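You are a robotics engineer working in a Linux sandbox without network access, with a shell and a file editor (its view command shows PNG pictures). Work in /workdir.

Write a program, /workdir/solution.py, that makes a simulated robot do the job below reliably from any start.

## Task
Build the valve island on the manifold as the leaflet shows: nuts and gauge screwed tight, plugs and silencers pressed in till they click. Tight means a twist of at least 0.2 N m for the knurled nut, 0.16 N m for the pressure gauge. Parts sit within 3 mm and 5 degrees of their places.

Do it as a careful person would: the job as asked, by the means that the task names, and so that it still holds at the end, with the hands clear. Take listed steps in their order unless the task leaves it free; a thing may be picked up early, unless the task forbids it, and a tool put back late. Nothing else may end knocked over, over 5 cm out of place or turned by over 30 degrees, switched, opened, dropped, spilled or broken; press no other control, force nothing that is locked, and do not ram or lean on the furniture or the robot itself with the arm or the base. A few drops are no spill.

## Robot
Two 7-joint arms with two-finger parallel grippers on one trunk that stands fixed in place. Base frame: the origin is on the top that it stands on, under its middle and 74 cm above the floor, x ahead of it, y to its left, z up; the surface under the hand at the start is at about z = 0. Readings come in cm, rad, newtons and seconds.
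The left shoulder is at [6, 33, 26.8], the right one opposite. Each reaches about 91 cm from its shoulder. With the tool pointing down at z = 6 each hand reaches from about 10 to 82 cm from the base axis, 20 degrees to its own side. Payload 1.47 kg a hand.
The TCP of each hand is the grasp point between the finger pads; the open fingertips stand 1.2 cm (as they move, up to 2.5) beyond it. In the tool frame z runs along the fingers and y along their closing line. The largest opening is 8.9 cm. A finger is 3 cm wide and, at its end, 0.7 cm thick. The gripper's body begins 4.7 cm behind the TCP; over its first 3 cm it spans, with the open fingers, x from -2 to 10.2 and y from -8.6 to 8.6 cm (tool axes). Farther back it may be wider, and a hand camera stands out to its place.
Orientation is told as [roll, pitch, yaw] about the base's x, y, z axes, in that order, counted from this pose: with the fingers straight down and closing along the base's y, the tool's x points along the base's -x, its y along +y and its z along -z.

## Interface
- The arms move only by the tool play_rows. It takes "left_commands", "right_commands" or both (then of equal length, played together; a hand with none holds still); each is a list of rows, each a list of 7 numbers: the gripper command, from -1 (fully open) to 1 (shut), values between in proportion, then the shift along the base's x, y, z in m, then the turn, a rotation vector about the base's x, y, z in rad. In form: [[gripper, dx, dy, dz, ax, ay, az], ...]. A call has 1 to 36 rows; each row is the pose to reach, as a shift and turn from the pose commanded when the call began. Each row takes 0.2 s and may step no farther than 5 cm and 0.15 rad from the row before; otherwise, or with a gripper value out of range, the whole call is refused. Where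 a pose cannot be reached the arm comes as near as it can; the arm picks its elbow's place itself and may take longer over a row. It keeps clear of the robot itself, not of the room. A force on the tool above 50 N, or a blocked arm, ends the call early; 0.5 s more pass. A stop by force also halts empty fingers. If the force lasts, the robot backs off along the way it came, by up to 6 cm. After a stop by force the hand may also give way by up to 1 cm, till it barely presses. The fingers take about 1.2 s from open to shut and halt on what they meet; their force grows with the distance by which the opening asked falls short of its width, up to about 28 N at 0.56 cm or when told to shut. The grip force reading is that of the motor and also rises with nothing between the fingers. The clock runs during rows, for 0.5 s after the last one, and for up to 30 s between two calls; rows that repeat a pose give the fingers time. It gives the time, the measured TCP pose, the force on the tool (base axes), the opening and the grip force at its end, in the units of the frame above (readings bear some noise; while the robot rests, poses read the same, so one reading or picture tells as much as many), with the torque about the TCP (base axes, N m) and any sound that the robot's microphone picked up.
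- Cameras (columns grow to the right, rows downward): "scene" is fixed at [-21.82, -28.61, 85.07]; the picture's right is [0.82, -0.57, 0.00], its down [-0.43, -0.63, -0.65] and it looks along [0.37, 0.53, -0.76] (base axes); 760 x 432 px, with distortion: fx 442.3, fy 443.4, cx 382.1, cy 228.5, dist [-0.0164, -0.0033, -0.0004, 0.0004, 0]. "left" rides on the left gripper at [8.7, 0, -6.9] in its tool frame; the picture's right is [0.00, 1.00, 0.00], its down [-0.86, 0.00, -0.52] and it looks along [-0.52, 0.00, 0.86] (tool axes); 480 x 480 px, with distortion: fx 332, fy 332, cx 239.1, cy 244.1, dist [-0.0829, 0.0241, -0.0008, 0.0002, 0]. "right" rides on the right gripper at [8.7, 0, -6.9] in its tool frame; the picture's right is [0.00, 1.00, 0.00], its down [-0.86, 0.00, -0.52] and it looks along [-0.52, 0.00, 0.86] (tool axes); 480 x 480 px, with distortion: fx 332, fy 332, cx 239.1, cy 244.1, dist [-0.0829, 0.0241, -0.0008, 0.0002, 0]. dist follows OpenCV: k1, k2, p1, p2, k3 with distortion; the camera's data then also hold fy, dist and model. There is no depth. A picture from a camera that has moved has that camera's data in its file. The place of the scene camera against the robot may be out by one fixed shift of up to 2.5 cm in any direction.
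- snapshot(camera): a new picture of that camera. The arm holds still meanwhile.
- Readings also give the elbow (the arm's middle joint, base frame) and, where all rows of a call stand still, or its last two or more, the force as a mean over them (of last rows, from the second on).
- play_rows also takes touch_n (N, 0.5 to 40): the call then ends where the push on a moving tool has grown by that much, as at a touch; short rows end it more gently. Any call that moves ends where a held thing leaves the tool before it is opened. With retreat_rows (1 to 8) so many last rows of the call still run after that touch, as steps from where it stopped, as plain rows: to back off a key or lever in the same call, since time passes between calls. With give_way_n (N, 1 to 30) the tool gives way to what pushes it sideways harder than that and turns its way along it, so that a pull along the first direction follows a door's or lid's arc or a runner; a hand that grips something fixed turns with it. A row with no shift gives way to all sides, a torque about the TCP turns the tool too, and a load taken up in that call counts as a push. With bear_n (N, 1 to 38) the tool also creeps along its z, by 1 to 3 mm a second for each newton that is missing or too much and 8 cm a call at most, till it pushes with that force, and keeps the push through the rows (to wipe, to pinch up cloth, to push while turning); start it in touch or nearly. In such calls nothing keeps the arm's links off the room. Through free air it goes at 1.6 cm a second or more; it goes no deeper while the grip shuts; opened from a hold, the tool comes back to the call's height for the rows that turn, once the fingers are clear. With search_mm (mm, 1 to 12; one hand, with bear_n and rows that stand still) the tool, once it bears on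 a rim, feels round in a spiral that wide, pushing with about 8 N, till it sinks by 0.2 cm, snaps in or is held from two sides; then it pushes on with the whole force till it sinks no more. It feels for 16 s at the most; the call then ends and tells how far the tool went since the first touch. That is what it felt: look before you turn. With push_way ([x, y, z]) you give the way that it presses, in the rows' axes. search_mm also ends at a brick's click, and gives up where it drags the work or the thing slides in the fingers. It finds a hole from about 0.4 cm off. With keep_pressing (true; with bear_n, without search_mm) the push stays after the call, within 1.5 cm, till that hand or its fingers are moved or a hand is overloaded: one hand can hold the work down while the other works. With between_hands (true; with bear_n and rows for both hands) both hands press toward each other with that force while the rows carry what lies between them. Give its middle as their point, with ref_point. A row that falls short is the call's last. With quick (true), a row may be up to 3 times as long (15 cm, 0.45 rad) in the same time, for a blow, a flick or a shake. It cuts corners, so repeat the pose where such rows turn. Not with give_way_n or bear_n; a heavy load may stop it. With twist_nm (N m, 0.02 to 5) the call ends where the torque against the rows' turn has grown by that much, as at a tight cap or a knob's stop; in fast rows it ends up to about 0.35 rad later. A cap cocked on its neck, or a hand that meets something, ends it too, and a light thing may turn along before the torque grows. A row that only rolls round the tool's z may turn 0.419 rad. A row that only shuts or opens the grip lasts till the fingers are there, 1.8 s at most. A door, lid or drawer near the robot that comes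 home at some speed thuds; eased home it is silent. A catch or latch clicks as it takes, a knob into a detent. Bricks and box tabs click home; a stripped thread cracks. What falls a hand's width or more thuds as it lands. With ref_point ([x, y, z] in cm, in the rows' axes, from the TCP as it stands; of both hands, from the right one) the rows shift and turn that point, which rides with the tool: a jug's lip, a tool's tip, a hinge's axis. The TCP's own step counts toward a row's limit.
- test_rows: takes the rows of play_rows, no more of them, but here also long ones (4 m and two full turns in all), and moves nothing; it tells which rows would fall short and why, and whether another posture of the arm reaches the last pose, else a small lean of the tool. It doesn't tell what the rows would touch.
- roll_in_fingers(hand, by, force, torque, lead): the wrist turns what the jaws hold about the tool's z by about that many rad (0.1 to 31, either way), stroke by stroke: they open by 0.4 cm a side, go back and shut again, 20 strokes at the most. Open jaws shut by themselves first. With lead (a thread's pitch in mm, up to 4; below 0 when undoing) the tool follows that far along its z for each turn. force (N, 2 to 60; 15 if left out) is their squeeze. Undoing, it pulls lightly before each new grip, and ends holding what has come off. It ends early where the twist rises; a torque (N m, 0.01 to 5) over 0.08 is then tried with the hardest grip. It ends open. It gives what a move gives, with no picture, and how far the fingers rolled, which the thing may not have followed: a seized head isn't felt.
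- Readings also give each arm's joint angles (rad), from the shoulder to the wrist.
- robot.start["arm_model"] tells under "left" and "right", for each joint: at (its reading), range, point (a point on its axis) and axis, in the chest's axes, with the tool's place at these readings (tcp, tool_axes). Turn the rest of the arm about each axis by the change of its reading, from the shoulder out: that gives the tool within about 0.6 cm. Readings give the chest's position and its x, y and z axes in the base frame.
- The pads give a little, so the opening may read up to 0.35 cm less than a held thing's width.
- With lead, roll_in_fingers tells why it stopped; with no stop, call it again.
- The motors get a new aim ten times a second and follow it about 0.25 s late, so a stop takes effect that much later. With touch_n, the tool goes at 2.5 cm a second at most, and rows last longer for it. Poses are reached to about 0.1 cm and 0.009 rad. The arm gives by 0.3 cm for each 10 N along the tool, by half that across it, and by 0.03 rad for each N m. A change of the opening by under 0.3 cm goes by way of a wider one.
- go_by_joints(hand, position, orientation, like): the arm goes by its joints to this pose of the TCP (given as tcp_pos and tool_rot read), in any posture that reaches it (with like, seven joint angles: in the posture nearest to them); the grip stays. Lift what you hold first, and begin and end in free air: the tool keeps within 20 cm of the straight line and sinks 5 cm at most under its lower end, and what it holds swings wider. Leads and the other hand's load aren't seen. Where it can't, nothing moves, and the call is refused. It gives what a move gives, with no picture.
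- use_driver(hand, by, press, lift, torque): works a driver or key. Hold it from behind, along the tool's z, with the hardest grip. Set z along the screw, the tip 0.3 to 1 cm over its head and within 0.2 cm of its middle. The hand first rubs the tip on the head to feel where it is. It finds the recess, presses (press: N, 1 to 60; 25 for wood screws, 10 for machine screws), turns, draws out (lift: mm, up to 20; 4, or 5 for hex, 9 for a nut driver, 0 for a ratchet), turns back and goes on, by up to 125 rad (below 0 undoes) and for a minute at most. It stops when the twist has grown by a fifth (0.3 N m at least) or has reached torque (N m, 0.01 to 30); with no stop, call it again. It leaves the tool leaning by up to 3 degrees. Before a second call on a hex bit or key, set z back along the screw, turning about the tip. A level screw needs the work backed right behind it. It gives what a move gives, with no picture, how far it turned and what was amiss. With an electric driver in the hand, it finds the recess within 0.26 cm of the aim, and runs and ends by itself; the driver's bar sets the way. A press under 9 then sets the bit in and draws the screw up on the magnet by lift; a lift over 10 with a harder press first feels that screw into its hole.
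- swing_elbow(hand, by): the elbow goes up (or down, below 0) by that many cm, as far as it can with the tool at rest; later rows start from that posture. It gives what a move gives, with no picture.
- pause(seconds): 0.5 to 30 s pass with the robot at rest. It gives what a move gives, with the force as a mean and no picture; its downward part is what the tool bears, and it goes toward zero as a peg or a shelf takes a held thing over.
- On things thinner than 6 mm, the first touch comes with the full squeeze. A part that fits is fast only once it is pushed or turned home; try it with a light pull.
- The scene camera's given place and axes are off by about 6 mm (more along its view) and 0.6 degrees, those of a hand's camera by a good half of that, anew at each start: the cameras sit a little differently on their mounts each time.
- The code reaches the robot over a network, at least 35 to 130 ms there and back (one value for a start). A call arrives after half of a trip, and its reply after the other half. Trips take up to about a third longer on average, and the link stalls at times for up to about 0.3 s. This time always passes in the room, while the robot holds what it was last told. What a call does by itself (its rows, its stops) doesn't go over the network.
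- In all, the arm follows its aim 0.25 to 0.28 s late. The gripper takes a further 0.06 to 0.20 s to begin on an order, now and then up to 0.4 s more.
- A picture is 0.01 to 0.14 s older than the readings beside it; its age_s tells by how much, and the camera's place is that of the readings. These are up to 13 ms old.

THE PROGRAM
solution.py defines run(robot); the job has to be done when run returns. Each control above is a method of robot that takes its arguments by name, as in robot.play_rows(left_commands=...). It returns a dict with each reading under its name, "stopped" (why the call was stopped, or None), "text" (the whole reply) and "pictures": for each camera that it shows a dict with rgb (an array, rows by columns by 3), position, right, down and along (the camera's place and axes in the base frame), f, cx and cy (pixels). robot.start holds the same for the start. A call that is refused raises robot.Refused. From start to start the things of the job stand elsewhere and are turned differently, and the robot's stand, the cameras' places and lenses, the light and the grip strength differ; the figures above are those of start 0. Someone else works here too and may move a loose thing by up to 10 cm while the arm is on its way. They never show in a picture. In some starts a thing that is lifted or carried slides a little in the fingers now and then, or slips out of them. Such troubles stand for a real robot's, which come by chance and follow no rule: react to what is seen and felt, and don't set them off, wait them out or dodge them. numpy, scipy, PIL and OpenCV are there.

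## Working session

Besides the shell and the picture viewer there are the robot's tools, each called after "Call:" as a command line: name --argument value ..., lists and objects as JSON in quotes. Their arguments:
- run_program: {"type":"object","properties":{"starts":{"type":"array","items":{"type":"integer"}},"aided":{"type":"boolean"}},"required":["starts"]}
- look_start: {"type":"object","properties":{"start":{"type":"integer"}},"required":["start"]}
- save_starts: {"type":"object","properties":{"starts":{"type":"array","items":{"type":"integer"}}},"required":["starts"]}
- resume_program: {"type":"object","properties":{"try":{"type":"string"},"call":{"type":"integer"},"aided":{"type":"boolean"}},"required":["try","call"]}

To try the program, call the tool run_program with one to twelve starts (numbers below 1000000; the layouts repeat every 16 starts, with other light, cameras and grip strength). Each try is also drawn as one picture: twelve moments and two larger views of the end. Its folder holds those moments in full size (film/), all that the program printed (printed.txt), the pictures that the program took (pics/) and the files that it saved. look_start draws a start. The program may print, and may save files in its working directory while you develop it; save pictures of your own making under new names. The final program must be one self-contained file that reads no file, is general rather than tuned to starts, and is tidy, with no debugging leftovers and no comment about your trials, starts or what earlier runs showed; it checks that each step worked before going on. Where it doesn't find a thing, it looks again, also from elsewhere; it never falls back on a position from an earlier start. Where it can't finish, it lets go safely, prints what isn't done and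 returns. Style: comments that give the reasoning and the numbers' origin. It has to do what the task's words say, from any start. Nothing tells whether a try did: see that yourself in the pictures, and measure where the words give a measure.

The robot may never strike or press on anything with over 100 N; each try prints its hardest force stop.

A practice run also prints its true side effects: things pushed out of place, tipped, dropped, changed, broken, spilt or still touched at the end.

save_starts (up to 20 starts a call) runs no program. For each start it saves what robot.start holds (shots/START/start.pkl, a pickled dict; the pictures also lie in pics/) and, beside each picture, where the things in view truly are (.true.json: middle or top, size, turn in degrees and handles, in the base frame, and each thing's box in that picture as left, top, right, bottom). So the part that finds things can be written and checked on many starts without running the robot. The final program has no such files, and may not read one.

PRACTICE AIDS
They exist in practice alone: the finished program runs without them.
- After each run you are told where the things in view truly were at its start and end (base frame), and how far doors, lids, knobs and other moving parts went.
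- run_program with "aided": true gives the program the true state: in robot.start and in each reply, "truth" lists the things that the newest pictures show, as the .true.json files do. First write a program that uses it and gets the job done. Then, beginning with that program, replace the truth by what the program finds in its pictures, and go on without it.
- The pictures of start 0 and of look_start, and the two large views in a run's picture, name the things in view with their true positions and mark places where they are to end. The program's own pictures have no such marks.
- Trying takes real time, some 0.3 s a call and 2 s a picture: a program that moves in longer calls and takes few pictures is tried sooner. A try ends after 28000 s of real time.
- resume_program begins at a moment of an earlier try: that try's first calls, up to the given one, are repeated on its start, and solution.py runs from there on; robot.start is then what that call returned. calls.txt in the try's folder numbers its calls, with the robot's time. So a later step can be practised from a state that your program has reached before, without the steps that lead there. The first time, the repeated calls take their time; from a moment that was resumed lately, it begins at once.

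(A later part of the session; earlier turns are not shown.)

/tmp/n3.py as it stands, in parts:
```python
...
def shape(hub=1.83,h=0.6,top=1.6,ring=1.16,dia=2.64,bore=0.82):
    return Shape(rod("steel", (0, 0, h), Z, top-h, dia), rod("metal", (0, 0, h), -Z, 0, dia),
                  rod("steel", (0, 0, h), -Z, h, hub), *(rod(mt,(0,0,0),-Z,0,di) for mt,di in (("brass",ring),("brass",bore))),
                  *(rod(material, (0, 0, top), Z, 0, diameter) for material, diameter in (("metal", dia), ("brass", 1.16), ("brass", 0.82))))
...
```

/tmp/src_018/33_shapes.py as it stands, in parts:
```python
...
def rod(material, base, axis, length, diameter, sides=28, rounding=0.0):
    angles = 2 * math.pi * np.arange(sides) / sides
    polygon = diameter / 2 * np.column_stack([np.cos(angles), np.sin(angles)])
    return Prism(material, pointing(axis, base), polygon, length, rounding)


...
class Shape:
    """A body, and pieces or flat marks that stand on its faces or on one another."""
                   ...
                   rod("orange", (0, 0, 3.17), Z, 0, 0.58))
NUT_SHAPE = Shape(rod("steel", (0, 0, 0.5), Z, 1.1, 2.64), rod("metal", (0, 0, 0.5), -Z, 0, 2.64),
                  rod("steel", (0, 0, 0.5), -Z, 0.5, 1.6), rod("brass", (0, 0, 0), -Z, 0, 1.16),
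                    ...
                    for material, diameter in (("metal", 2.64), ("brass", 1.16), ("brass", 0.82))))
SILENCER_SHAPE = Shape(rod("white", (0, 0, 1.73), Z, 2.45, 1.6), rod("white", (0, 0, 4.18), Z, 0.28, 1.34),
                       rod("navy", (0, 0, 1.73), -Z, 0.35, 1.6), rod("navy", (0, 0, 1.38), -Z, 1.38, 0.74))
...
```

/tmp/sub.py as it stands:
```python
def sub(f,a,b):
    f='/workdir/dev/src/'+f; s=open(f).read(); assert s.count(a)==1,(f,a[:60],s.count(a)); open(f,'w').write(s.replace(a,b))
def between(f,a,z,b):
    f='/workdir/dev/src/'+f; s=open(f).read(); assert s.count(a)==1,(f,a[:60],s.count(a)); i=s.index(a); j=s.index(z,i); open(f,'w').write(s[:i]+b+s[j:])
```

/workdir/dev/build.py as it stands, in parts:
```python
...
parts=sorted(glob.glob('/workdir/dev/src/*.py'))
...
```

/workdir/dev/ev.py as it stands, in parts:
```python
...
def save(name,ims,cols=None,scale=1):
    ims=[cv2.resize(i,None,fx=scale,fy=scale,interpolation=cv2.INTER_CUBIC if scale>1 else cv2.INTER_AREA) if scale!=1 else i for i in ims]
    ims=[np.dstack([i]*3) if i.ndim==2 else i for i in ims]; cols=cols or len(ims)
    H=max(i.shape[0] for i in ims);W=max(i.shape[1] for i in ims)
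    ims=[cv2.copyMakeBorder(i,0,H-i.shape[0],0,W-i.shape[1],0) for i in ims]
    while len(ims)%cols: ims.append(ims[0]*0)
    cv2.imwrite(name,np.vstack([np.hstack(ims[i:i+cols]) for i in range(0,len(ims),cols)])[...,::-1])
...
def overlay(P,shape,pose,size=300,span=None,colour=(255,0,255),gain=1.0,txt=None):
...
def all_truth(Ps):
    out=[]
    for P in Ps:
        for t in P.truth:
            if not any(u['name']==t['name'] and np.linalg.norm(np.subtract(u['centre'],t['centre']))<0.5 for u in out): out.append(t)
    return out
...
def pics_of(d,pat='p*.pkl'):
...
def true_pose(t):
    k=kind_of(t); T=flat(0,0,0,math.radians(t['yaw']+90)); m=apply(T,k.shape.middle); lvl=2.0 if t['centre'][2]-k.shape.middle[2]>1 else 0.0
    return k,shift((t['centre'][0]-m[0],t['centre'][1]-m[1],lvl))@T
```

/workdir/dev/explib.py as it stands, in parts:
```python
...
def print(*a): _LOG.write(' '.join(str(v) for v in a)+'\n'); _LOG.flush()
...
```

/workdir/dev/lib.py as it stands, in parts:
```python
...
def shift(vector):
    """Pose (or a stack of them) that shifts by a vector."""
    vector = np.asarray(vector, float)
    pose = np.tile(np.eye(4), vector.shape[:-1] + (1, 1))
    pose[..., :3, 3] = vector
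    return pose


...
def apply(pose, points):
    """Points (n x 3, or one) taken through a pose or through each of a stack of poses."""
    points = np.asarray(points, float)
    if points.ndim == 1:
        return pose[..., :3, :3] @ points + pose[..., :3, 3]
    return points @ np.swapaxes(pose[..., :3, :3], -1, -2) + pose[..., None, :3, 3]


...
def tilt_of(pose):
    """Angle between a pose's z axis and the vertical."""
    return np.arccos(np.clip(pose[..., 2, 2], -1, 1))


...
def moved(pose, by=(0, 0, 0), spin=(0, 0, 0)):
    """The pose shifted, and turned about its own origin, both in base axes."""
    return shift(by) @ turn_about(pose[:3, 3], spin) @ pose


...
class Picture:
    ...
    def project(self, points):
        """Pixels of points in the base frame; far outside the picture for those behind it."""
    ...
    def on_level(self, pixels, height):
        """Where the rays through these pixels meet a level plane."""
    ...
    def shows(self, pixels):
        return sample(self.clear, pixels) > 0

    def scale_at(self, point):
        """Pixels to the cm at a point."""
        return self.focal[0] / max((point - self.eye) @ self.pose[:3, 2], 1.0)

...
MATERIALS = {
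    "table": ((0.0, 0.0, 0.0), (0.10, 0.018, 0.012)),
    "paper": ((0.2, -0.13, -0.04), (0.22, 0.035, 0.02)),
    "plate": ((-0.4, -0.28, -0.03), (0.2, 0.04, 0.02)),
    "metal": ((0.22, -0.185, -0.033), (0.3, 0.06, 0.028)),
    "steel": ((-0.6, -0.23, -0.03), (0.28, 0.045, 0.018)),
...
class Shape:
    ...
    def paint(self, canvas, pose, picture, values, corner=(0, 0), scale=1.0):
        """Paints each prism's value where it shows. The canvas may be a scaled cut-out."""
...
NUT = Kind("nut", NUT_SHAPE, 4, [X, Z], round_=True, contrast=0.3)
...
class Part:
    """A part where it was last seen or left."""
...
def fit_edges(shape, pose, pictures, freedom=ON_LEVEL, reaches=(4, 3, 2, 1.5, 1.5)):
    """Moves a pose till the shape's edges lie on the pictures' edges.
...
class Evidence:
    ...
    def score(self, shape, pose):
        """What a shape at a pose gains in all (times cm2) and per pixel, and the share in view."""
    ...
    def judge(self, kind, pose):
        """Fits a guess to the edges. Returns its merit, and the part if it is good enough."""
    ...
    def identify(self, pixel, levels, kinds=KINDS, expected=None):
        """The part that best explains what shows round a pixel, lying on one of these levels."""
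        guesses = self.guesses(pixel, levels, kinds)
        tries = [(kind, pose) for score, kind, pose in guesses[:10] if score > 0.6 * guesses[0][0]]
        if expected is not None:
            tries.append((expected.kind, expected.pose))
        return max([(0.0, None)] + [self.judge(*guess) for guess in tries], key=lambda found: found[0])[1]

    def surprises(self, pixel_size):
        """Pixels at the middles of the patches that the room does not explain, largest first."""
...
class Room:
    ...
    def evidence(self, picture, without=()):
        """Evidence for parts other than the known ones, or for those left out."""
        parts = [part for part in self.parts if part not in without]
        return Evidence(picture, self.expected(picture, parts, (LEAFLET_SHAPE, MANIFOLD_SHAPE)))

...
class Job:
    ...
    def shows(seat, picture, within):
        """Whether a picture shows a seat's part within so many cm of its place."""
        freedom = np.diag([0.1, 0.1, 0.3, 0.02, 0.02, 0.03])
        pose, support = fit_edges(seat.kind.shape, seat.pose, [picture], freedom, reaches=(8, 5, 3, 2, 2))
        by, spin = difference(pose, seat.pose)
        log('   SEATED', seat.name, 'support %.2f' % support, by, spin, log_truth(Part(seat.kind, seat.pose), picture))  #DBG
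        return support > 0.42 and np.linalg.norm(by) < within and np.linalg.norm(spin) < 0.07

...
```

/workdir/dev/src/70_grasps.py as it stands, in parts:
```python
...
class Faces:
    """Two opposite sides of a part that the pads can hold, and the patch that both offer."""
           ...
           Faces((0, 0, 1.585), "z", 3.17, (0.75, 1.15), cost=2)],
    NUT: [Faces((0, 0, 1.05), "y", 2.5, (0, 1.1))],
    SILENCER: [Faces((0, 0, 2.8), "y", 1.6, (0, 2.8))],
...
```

```bash
cd /workdir; cat /tmp/sub.py; python - <<'E'
import sys; sys.path.insert(0,'/tmp')
from sub import *
between('33_shapes.py','NUT_SHAPE = ','SILENCER_SHAPE =','''NUT_SHAPE = Shape(rod("steel", (0, 0, 0.6), Z, 1.0, 2.64), rod("metal", (0, 0, 0.6), -Z, 0, 2.64),
                  rod("steel", (0, 0, 0.6), -Z, 0.6, 1.83), rod("metal", (0, 0, 0), -Z, 0, 1.83),
                  rod("metal", (0, 0, 1.6), Z, 0, 2.64),
                  *(rod("brass", (0, 0, z), axis, 0, diameter)
                    for z, axis in ((0, -Z), (1.6, Z)) for diameter in (1.16, 0.82)))
''')
sub('70_grasps.py','NUT: [Faces((0, 0, 1.05), "y", 2.5, (0, 1.1))]','NUT: [Faces((0, 0, 1.1), "y", 2.5, (0, 1.0))]')
E
grep -n -A6 "^NUT_SHAPE" dev/src/33_shapes.py; python dev/build.py lib
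cat > /tmp/n4.py <<'E'
import sys,re; sys.path.insert(0,'/workdir/dev')
from ev import *
d='/workdir/runs/024_start82'
R,Ps=pics_of(d,'p10[4-9]*,p1[1-6]*look*,p1[1-6]*over*')
sil=[t for t in all_truth(Ps) if 'silencer' in t['name'] or 'plug' in t['name'] or 'gauge' in t['name']]
for t in sil:
    if t['tilt']<3: k,T=true_pose(t); R.parts.append(Part(k,T,10))
for P in Ps:
    t=[t for t in P.truth if 'nut' in t['name'] and t['centre'][2]<4]
    pos=np.array(t[0]['centre'] if t else (15.9,-56.65,0.8) if P.d['time']<1670 else (28,12,.8))
    px=P.project(pos)
    if np.abs(px-240).max()>235 or not P.shows(px[None])[0]: continue
    ev=R.evidence(P); f=ev.identify(px,[0.0]); size=1/P.scale_at(P.on_level(P.centre,2.0))
    S=[s for s in ev.surprises(size) if np.linalg.norm(s-px)*size<1.5]
    res=[]
    for r in (0,2):
        T=NUT.rests[r]; T=moved(T,pos-apply(T,NUT.shape.middle)); T,sup=fit_edges(NUT.shape,T,[P]); res.append((ev.judge(NUT,T)[0],sup,*ev.score(NUT.shape,T)[1:]))
    print(os.path.basename(P.f),'T' if t else '-','%.0f'%P.scale_at(pos),'surprise',len(S),None if f is None else (f.kind.name,round(math.degrees(tilt_of(f.pose))),round(f.sharpness)),'up',np.array(res[0]),'down',np.array(res[1]))
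E
export OMP_NUM_THREADS=1 OPENBLAS_NUM_THREADS=1; python /tmp/n4.py
```

```text
def sub(f,a,b):
    f='/workdir/dev/src/'+f; s=open(f).read(); assert s.count(a)==1,(f,a[:60],s.count(a)); open(f,'w').write(s.replace(a,b))
def between(f,a,z,b):
    f='/workdir/dev/src/'+f; s=open(f).read(); assert s.count(a)==1,(f,a[:60],s.count(a)); i=s.index(a); j=s.index(z,i); open(f,'w').write(s[:i]+b+s[j:])
121:NUT_SHAPE = Shape(rod("steel", (0, 0, 0.6), Z, 1.0, 2.64), rod("metal", (0, 0, 0.6), -Z, 0, 2.64),
122-                  rod("steel", (0, 0, 0.6), -Z, 0.6, 1.83), rod("metal", (0, 0, 0), -Z, 0, 1.83),
123-                  rod("metal", (0, 0, 1.6), Z, 0, 2.64),
124-                  *(rod("brass", (0, 0, z), axis, 0, diameter)
125-                    for z, axis in ((0, -Z), (1.6, Z)) for diameter in (1.16, 0.82)))
126-SILENCER_SHAPE = Shape(rod("white", (0, 0, 1.73), Z, 2.45, 1.6), rod("white", (0, 0, 4.18), Z, 0.28, 1.34),
127-                       rod("navy", (0, 0, 1.73), -Z, 0.35, 1.6), rod("navy", (0, 0, 1.38), -Z, 1.38, 0.74))
/workdir/dev/lib.py 2695 lines
p104_look.pkl T 10 surprise 1 None up [8.87 0.36 0.4  1.  ] down [24.64  0.64  0.16  1.  ]
p105_look.pkl T 8 surprise 1 ('nut', 180, 3) up [ 6.46  0.33 -0.52  0.95] down [19.65  0.49  0.38  0.81]
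p106_look.pkl T 6 surprise 1 None up [11.9   0.4   0.44  1.  ] down [29.58  0.68  0.64  1.  ]
p129_over.pkl T 6 surprise 1 ('nut', 0, 6) up [33.65  0.78  1.02  1.  ] down [26.38  0.55  1.04  1.  ]
p130_hover.pkl T 17 surprise 1 ('nut', 180, 13) up [28.49  0.32  1.17  1.  ] down [44.99  0.56  2.    0.96]
p131_look.pkl T 20 surprise 1 ('nut', 180, 20) up [25.21  0.4   1.18  1.  ] down [43.03  0.68  1.57  1.  ]
p132_look.pkl T 17 surprise 1 ('nut', 180, 17) up [35.2   0.48  1.75  1.  ] down [53.09  0.73  2.07  1.  ]
p133_hover.pkl T 17 surprise 1 ('nut', 180, 17) up [28.84  0.31  1.01  1.  ] down [47.02  0.6   1.59  1.  ]
p135_look.pkl - 11 surprise 1 ('nut', 180, 11) up [25.63  0.58  1.35  1.  ] down [29.34  0.62  1.38  1.  ]
p136_hover.pkl - 17 surprise 1 ('nut', 180, 14) up [27.06  0.36  1.18  1.  ] down [41.04  0.54  1.95  0.99]
p138_look.pkl T 11 surprise 1 ('nut', 180, 11) up [27.85  0.55  1.28  1.  ] down [39.64  0.67  1.47  1.  ]
p139_look.pkl T 20 surprise 1 ('nut', 180, 20) up [28.57  0.45  1.22  1.  ] down [42.55  0.64  1.62  1.  ]
p140_hover.pkl T 17 surprise 1 ('nut', 180, 14) up [25.84  0.28  1.09  1.  ] down [42.9   0.55  1.71  1.  ]
p142_look.pkl T 20 surprise 1 ('nut', 180, 20) up [33.88  0.42  1.77  1.  ] down [56.29  0.78  2.06  1.  ]
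p143_hover.pkl T 17 surprise 1 ('nut', 180, 17) up [30.8   0.51  1.18  1.  ] down [53.15  0.75  1.7   1.  ]
p145_look.pkl T 11 surprise 1 ('nut', 180, 11) up [22.29  0.36  1.37  1.  ] down [42.37  0.7   1.67  1.  ]
p146_hover.pkl T 17 surprise 1 ('nut', 180, 17) up [33.94  0.51  1.15  1.  ] down [56.46  0.76  1.69  1.  ]
p148_look.pkl T 11 surprise 1 ('nut', 180, 11) up [30.99  0.69  1.23  1.  ] down [35.17  0.69  1.24  1.  ]
p149_hover.pkl T 17 surprise 1 ('nut', 180, 17) up [23.5   0.29  1.05  1.  ] down [46.99  0.74  1.42  1.  ]
p151_look.pkl T 20 surprise 1 ('nut', 180, 20) up [24.29  0.45  1.3   1.  ] down [37.78  0.64  1.65  1.  ]
p152_hover.pkl T 17 surprise 1 ('nut', 180, 17) up [19.3   0.29  1.23  1.  ] down [46.13  0.74  1.67  1.  ]
p154_look.pkl T 11 surprise 1 ('nut', 180, 11) up [33.38  0.68  1.26  1.  ] down [37.61  0.67  1.49  1.  ]
p155_hover.pkl T 17 surprise 1 ('nut', 180, 17) up [19.92  0.3   1.09  1.  ] down [44.25  0.7   1.33  1.  ]
p157_look.pkl T 11 surprise 1 ('nut', 180, 11) up [30.62  0.38  1.45  1.  ] down [43.    0.71  1.64  1.  ]
p158_hover.pkl T 17 surprise 1 ('nut', 180, 17) up [24.89  0.37  1.2   1.  ] down [52.49  0.75  1.64  1.  ]
p160_look.pkl T 20 surprise 1 ('nut', 180, 20) up [27.29  0.51  0.96  1.  ] down [45.15  0.68  1.46  1.  ]
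p161_hover.pkl T 17 surprise 1 ('nut', 180, 17) up [21.01  0.28  1.25  1.  ] down [49.03  0.74  1.63  1.  ]
p163_look.pkl T 11 surprise 1 ('nut', 180, 11) up [28.52  0.68  1.32  1.  ] down [31.41  0.66  1.25  1.  ]
p164_hover.pkl T 17 surprise 1 ('nut', 180, 17) up [21.93  0.28  1.24  1.  ] down [47.92  0.73  1.69  1.  ]
p166_look.pkl - 11 surprise 1 ('nut', 180, 11) up [32.6   0.72  1.2   1.  ] down [38.88  0.68  1.41  1.  ]
p167_hover.pkl - 17 surprise 1 ('nut', 180, 17) up [32.23  0.38  1.22  1.  ] down [59.32  0.78  1.79  1.  ]
```

```bash
cd /workdir; cat > /tmp/n5.py <<'E'
import sys,re; sys.path.insert(0,'/workdir/dev')
from ev import *
d='/workdir/runs/024_start82'
R,Ps=pics_of(d,'p10[4-6]*,p151*')
ims=[]
for P in Ps:
    pos=np.array((15.9,-56.65,0.8) if P.d['time']<1670 else (27.9,11.9,.8)); T=NUT.rests[2]; T=moved(T,pos-apply(T,NUT.shape.middle)); T,sup=fit_edges(NUT.shape,T,[P])
    ims.append(overlay(P,Shape(rod('hole',(0,0,0),Z,0,0.01)),shift(pos),300,4*P.scale_at(pos),gain=1.3))
    ev=R.evidence(P); canvas=np.zeros_like(P.clear); NUT.shape.paint(canvas,T,P,1+np.arange(9))
    for i in range(9):
        m=canvas==i+1
        if m.sum()>3: print(os.path.basename(P.f),i,list(MATERIALS)[NUT.shape.materials[i]],m.sum(),np.round(P.colours[m].mean(0),3).tolist(),np.round(P.colours[m].std(0),3).tolist(),'gain %.2f'%ev.gains[m][:,NUT.shape.materials[i]].mean(),'best',list(MATERIALS)[ev.gains[m].mean(0).argmax()])
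save('/tmp/a.png',ims,4)
E
export OMP_NUM_THREADS=1 OPENBLAS_NUM_THREADS=1; rm -f /tmp/a.png; python /tmp/n5.py
```

```text
p104_look.pkl 0 steel 216 [-0.31299999356269836, -0.041999999433755875, -0.004000000189989805] [0.0820000022649765, 0.026000000536441803, 0.006000000052154064] gain -3.53 best label
p104_look.pkl 1 metal 107 [-0.19300000369548798, -0.16899999976158142, -0.013000000268220901] [0.06499999761581421, 0.04399999976158142, 0.006000000052154064] gain 2.44 best grey
p104_look.pkl 2 steel 94 [-0.29899999499320984, -0.1940000057220459, -0.014999999664723873] [0.052000001072883606, 0.026000000536441803, 0.004999999888241291] gain 3.51 best grey
p104_look.pkl 3 metal 90 [-0.06800000369548798, -0.20600000023841858, -0.007000000216066837] [0.05700000002980232, 0.04699999839067459, 0.004999999888241291] gain 3.18 best grey
p104_look.pkl 5 brass 31 [-0.08100000023841858, -0.19900000095367432, -0.004000000189989805] [0.052000001072883606, 0.054999999701976776, 0.00800000037997961] gain -0.11 best grey
p104_look.pkl 6 brass 37 [-0.39800000190734863, -0.06599999964237213, 0.014000000432133675] [0.1899999976158142, 0.0860000029206276, 0.013000000268220901] gain -0.54 best label
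p105_look.pkl 0 steel 89 [-0.04800000041723251, -0.07599999755620956, -0.019999999552965164] [0.31700000166893005, 0.05000000074505806, 0.019999999552965164] gain -2.28 best label
p105_look.pkl 1 metal 123 [0.05999999865889549, -0.12099999934434891, -0.029999999329447746] [0.20200000703334808, 0.032999999821186066, 0.014000000432133675] gain 1.87 best paper
p105_look.pkl 2 steel 40 [-0.09600000083446503, -0.16200000047683716, -0.02500000037252903] [0.17399999499320984, 0.01600000075995922, 0.008999999612569809] gain 2.06 best grey
p105_look.pkl 3 metal 90 [0.003000000026077032, -0.12600000202655792, -0.02199999988079071] [0.05000000074505806, 0.03200000151991844, 0.004999999888241291] gain 2.14 best white
p105_look.pkl 5 brass 35 [-0.03700000047683716, -0.0689999982714653, -0.012000000104308128] [0.0689999982714653, 0.03200000151991844, 0.007000000216066837] gain -2.23 best label
p105_look.pkl 6 brass 40 [-0.4699999988079071, 0.11400000005960464, 0.028999999165534973] [0.23600000143051147, 0.10300000011920929, 0.023000000044703484] gain 1.14 best brass
p106_look.pkl 0 steel 49 [-0.23399999737739563, -0.04100000113248825, -0.0020000000949949026] [0.08299999684095383, 0.026000000536441803, 0.004000000189989805] gain -3.58 best label
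p106_look.pkl 1 metal 69 [-0.0820000022649765, -0.12600000202655792, -0.013000000268220901] [0.09099999815225601, 0.028999999165534973, 0.004999999888241291] gain 1.93 best label
p106_look.pkl 2 steel 25 [-0.0949999988079071, -0.1889999955892563, -0.014999999664723873] [0.0560000017285347, 0.008999999612569809, 0.003000000026077032] gain 2.63 best grey
p106_look.pkl 3 metal 58 [0.04699999839067459, -0.15600000321865082, -0.01600000075995922] [0.052000001072883606, 0.03400000184774399, 0.003000000026077032] gain 2.89 best grey
p106_look.pkl 5 brass 20 [0.05999999865889549, -0.1289999932050705, -0.010999999940395355] [0.03700000047683716, 0.017999999225139618, 0.003000000026077032] gain -0.64 best white
p106_look.pkl 6 brass 26 [-0.25600001215934753, -0.027000000700354576, 0.020999999716877937] [0.20000000298023224, 0.06400000303983688, 0.024000000208616257] gain -0.82 best label
p151_look.pkl 0 steel 200 [-0.29899999499320984, -0.057999998331069946, -0.008999999612569809] [0.04399999976158142, 0.02500000037252903, 0.004999999888241291] gain -2.88 best label
p151_look.pkl 1 metal 913 [-0.2460000067949295, -0.16500000655651093, -0.02800000086426735] [0.17900000512599945, 0.032999999821186066, 0.009999999776482582] gain 2.44 best grey
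p151_look.pkl 2 steel 94 [-0.25, -0.20399999618530273, -0.02199999988079071] [0.052000001072883606, 0.008999999612569809, 0.004000000189989805] gain 3.78 best grey
p151_look.pkl 3 metal 643 [-0.1080000028014183, -0.18799999356269836, -0.024000000208616257] [0.11400000005960464, 0.013000000268220901, 0.007000000216066837] gain 3.07 best grey
p151_look.pkl 5 brass 216 [0.027000000700354576, -0.09000000357627869, -0.023000000044703484] [0.09099999815225601, 0.05400000140070915, 0.012000000104308128] gain -1.89 best paper
p151_look.pkl 6 brass 235 [-0.7329999804496765, 0.06300000101327896, -0.004000000189989805] [0.25, 0.08500000089406967, 0.026000000536441803] gain 0.62 best brass
```

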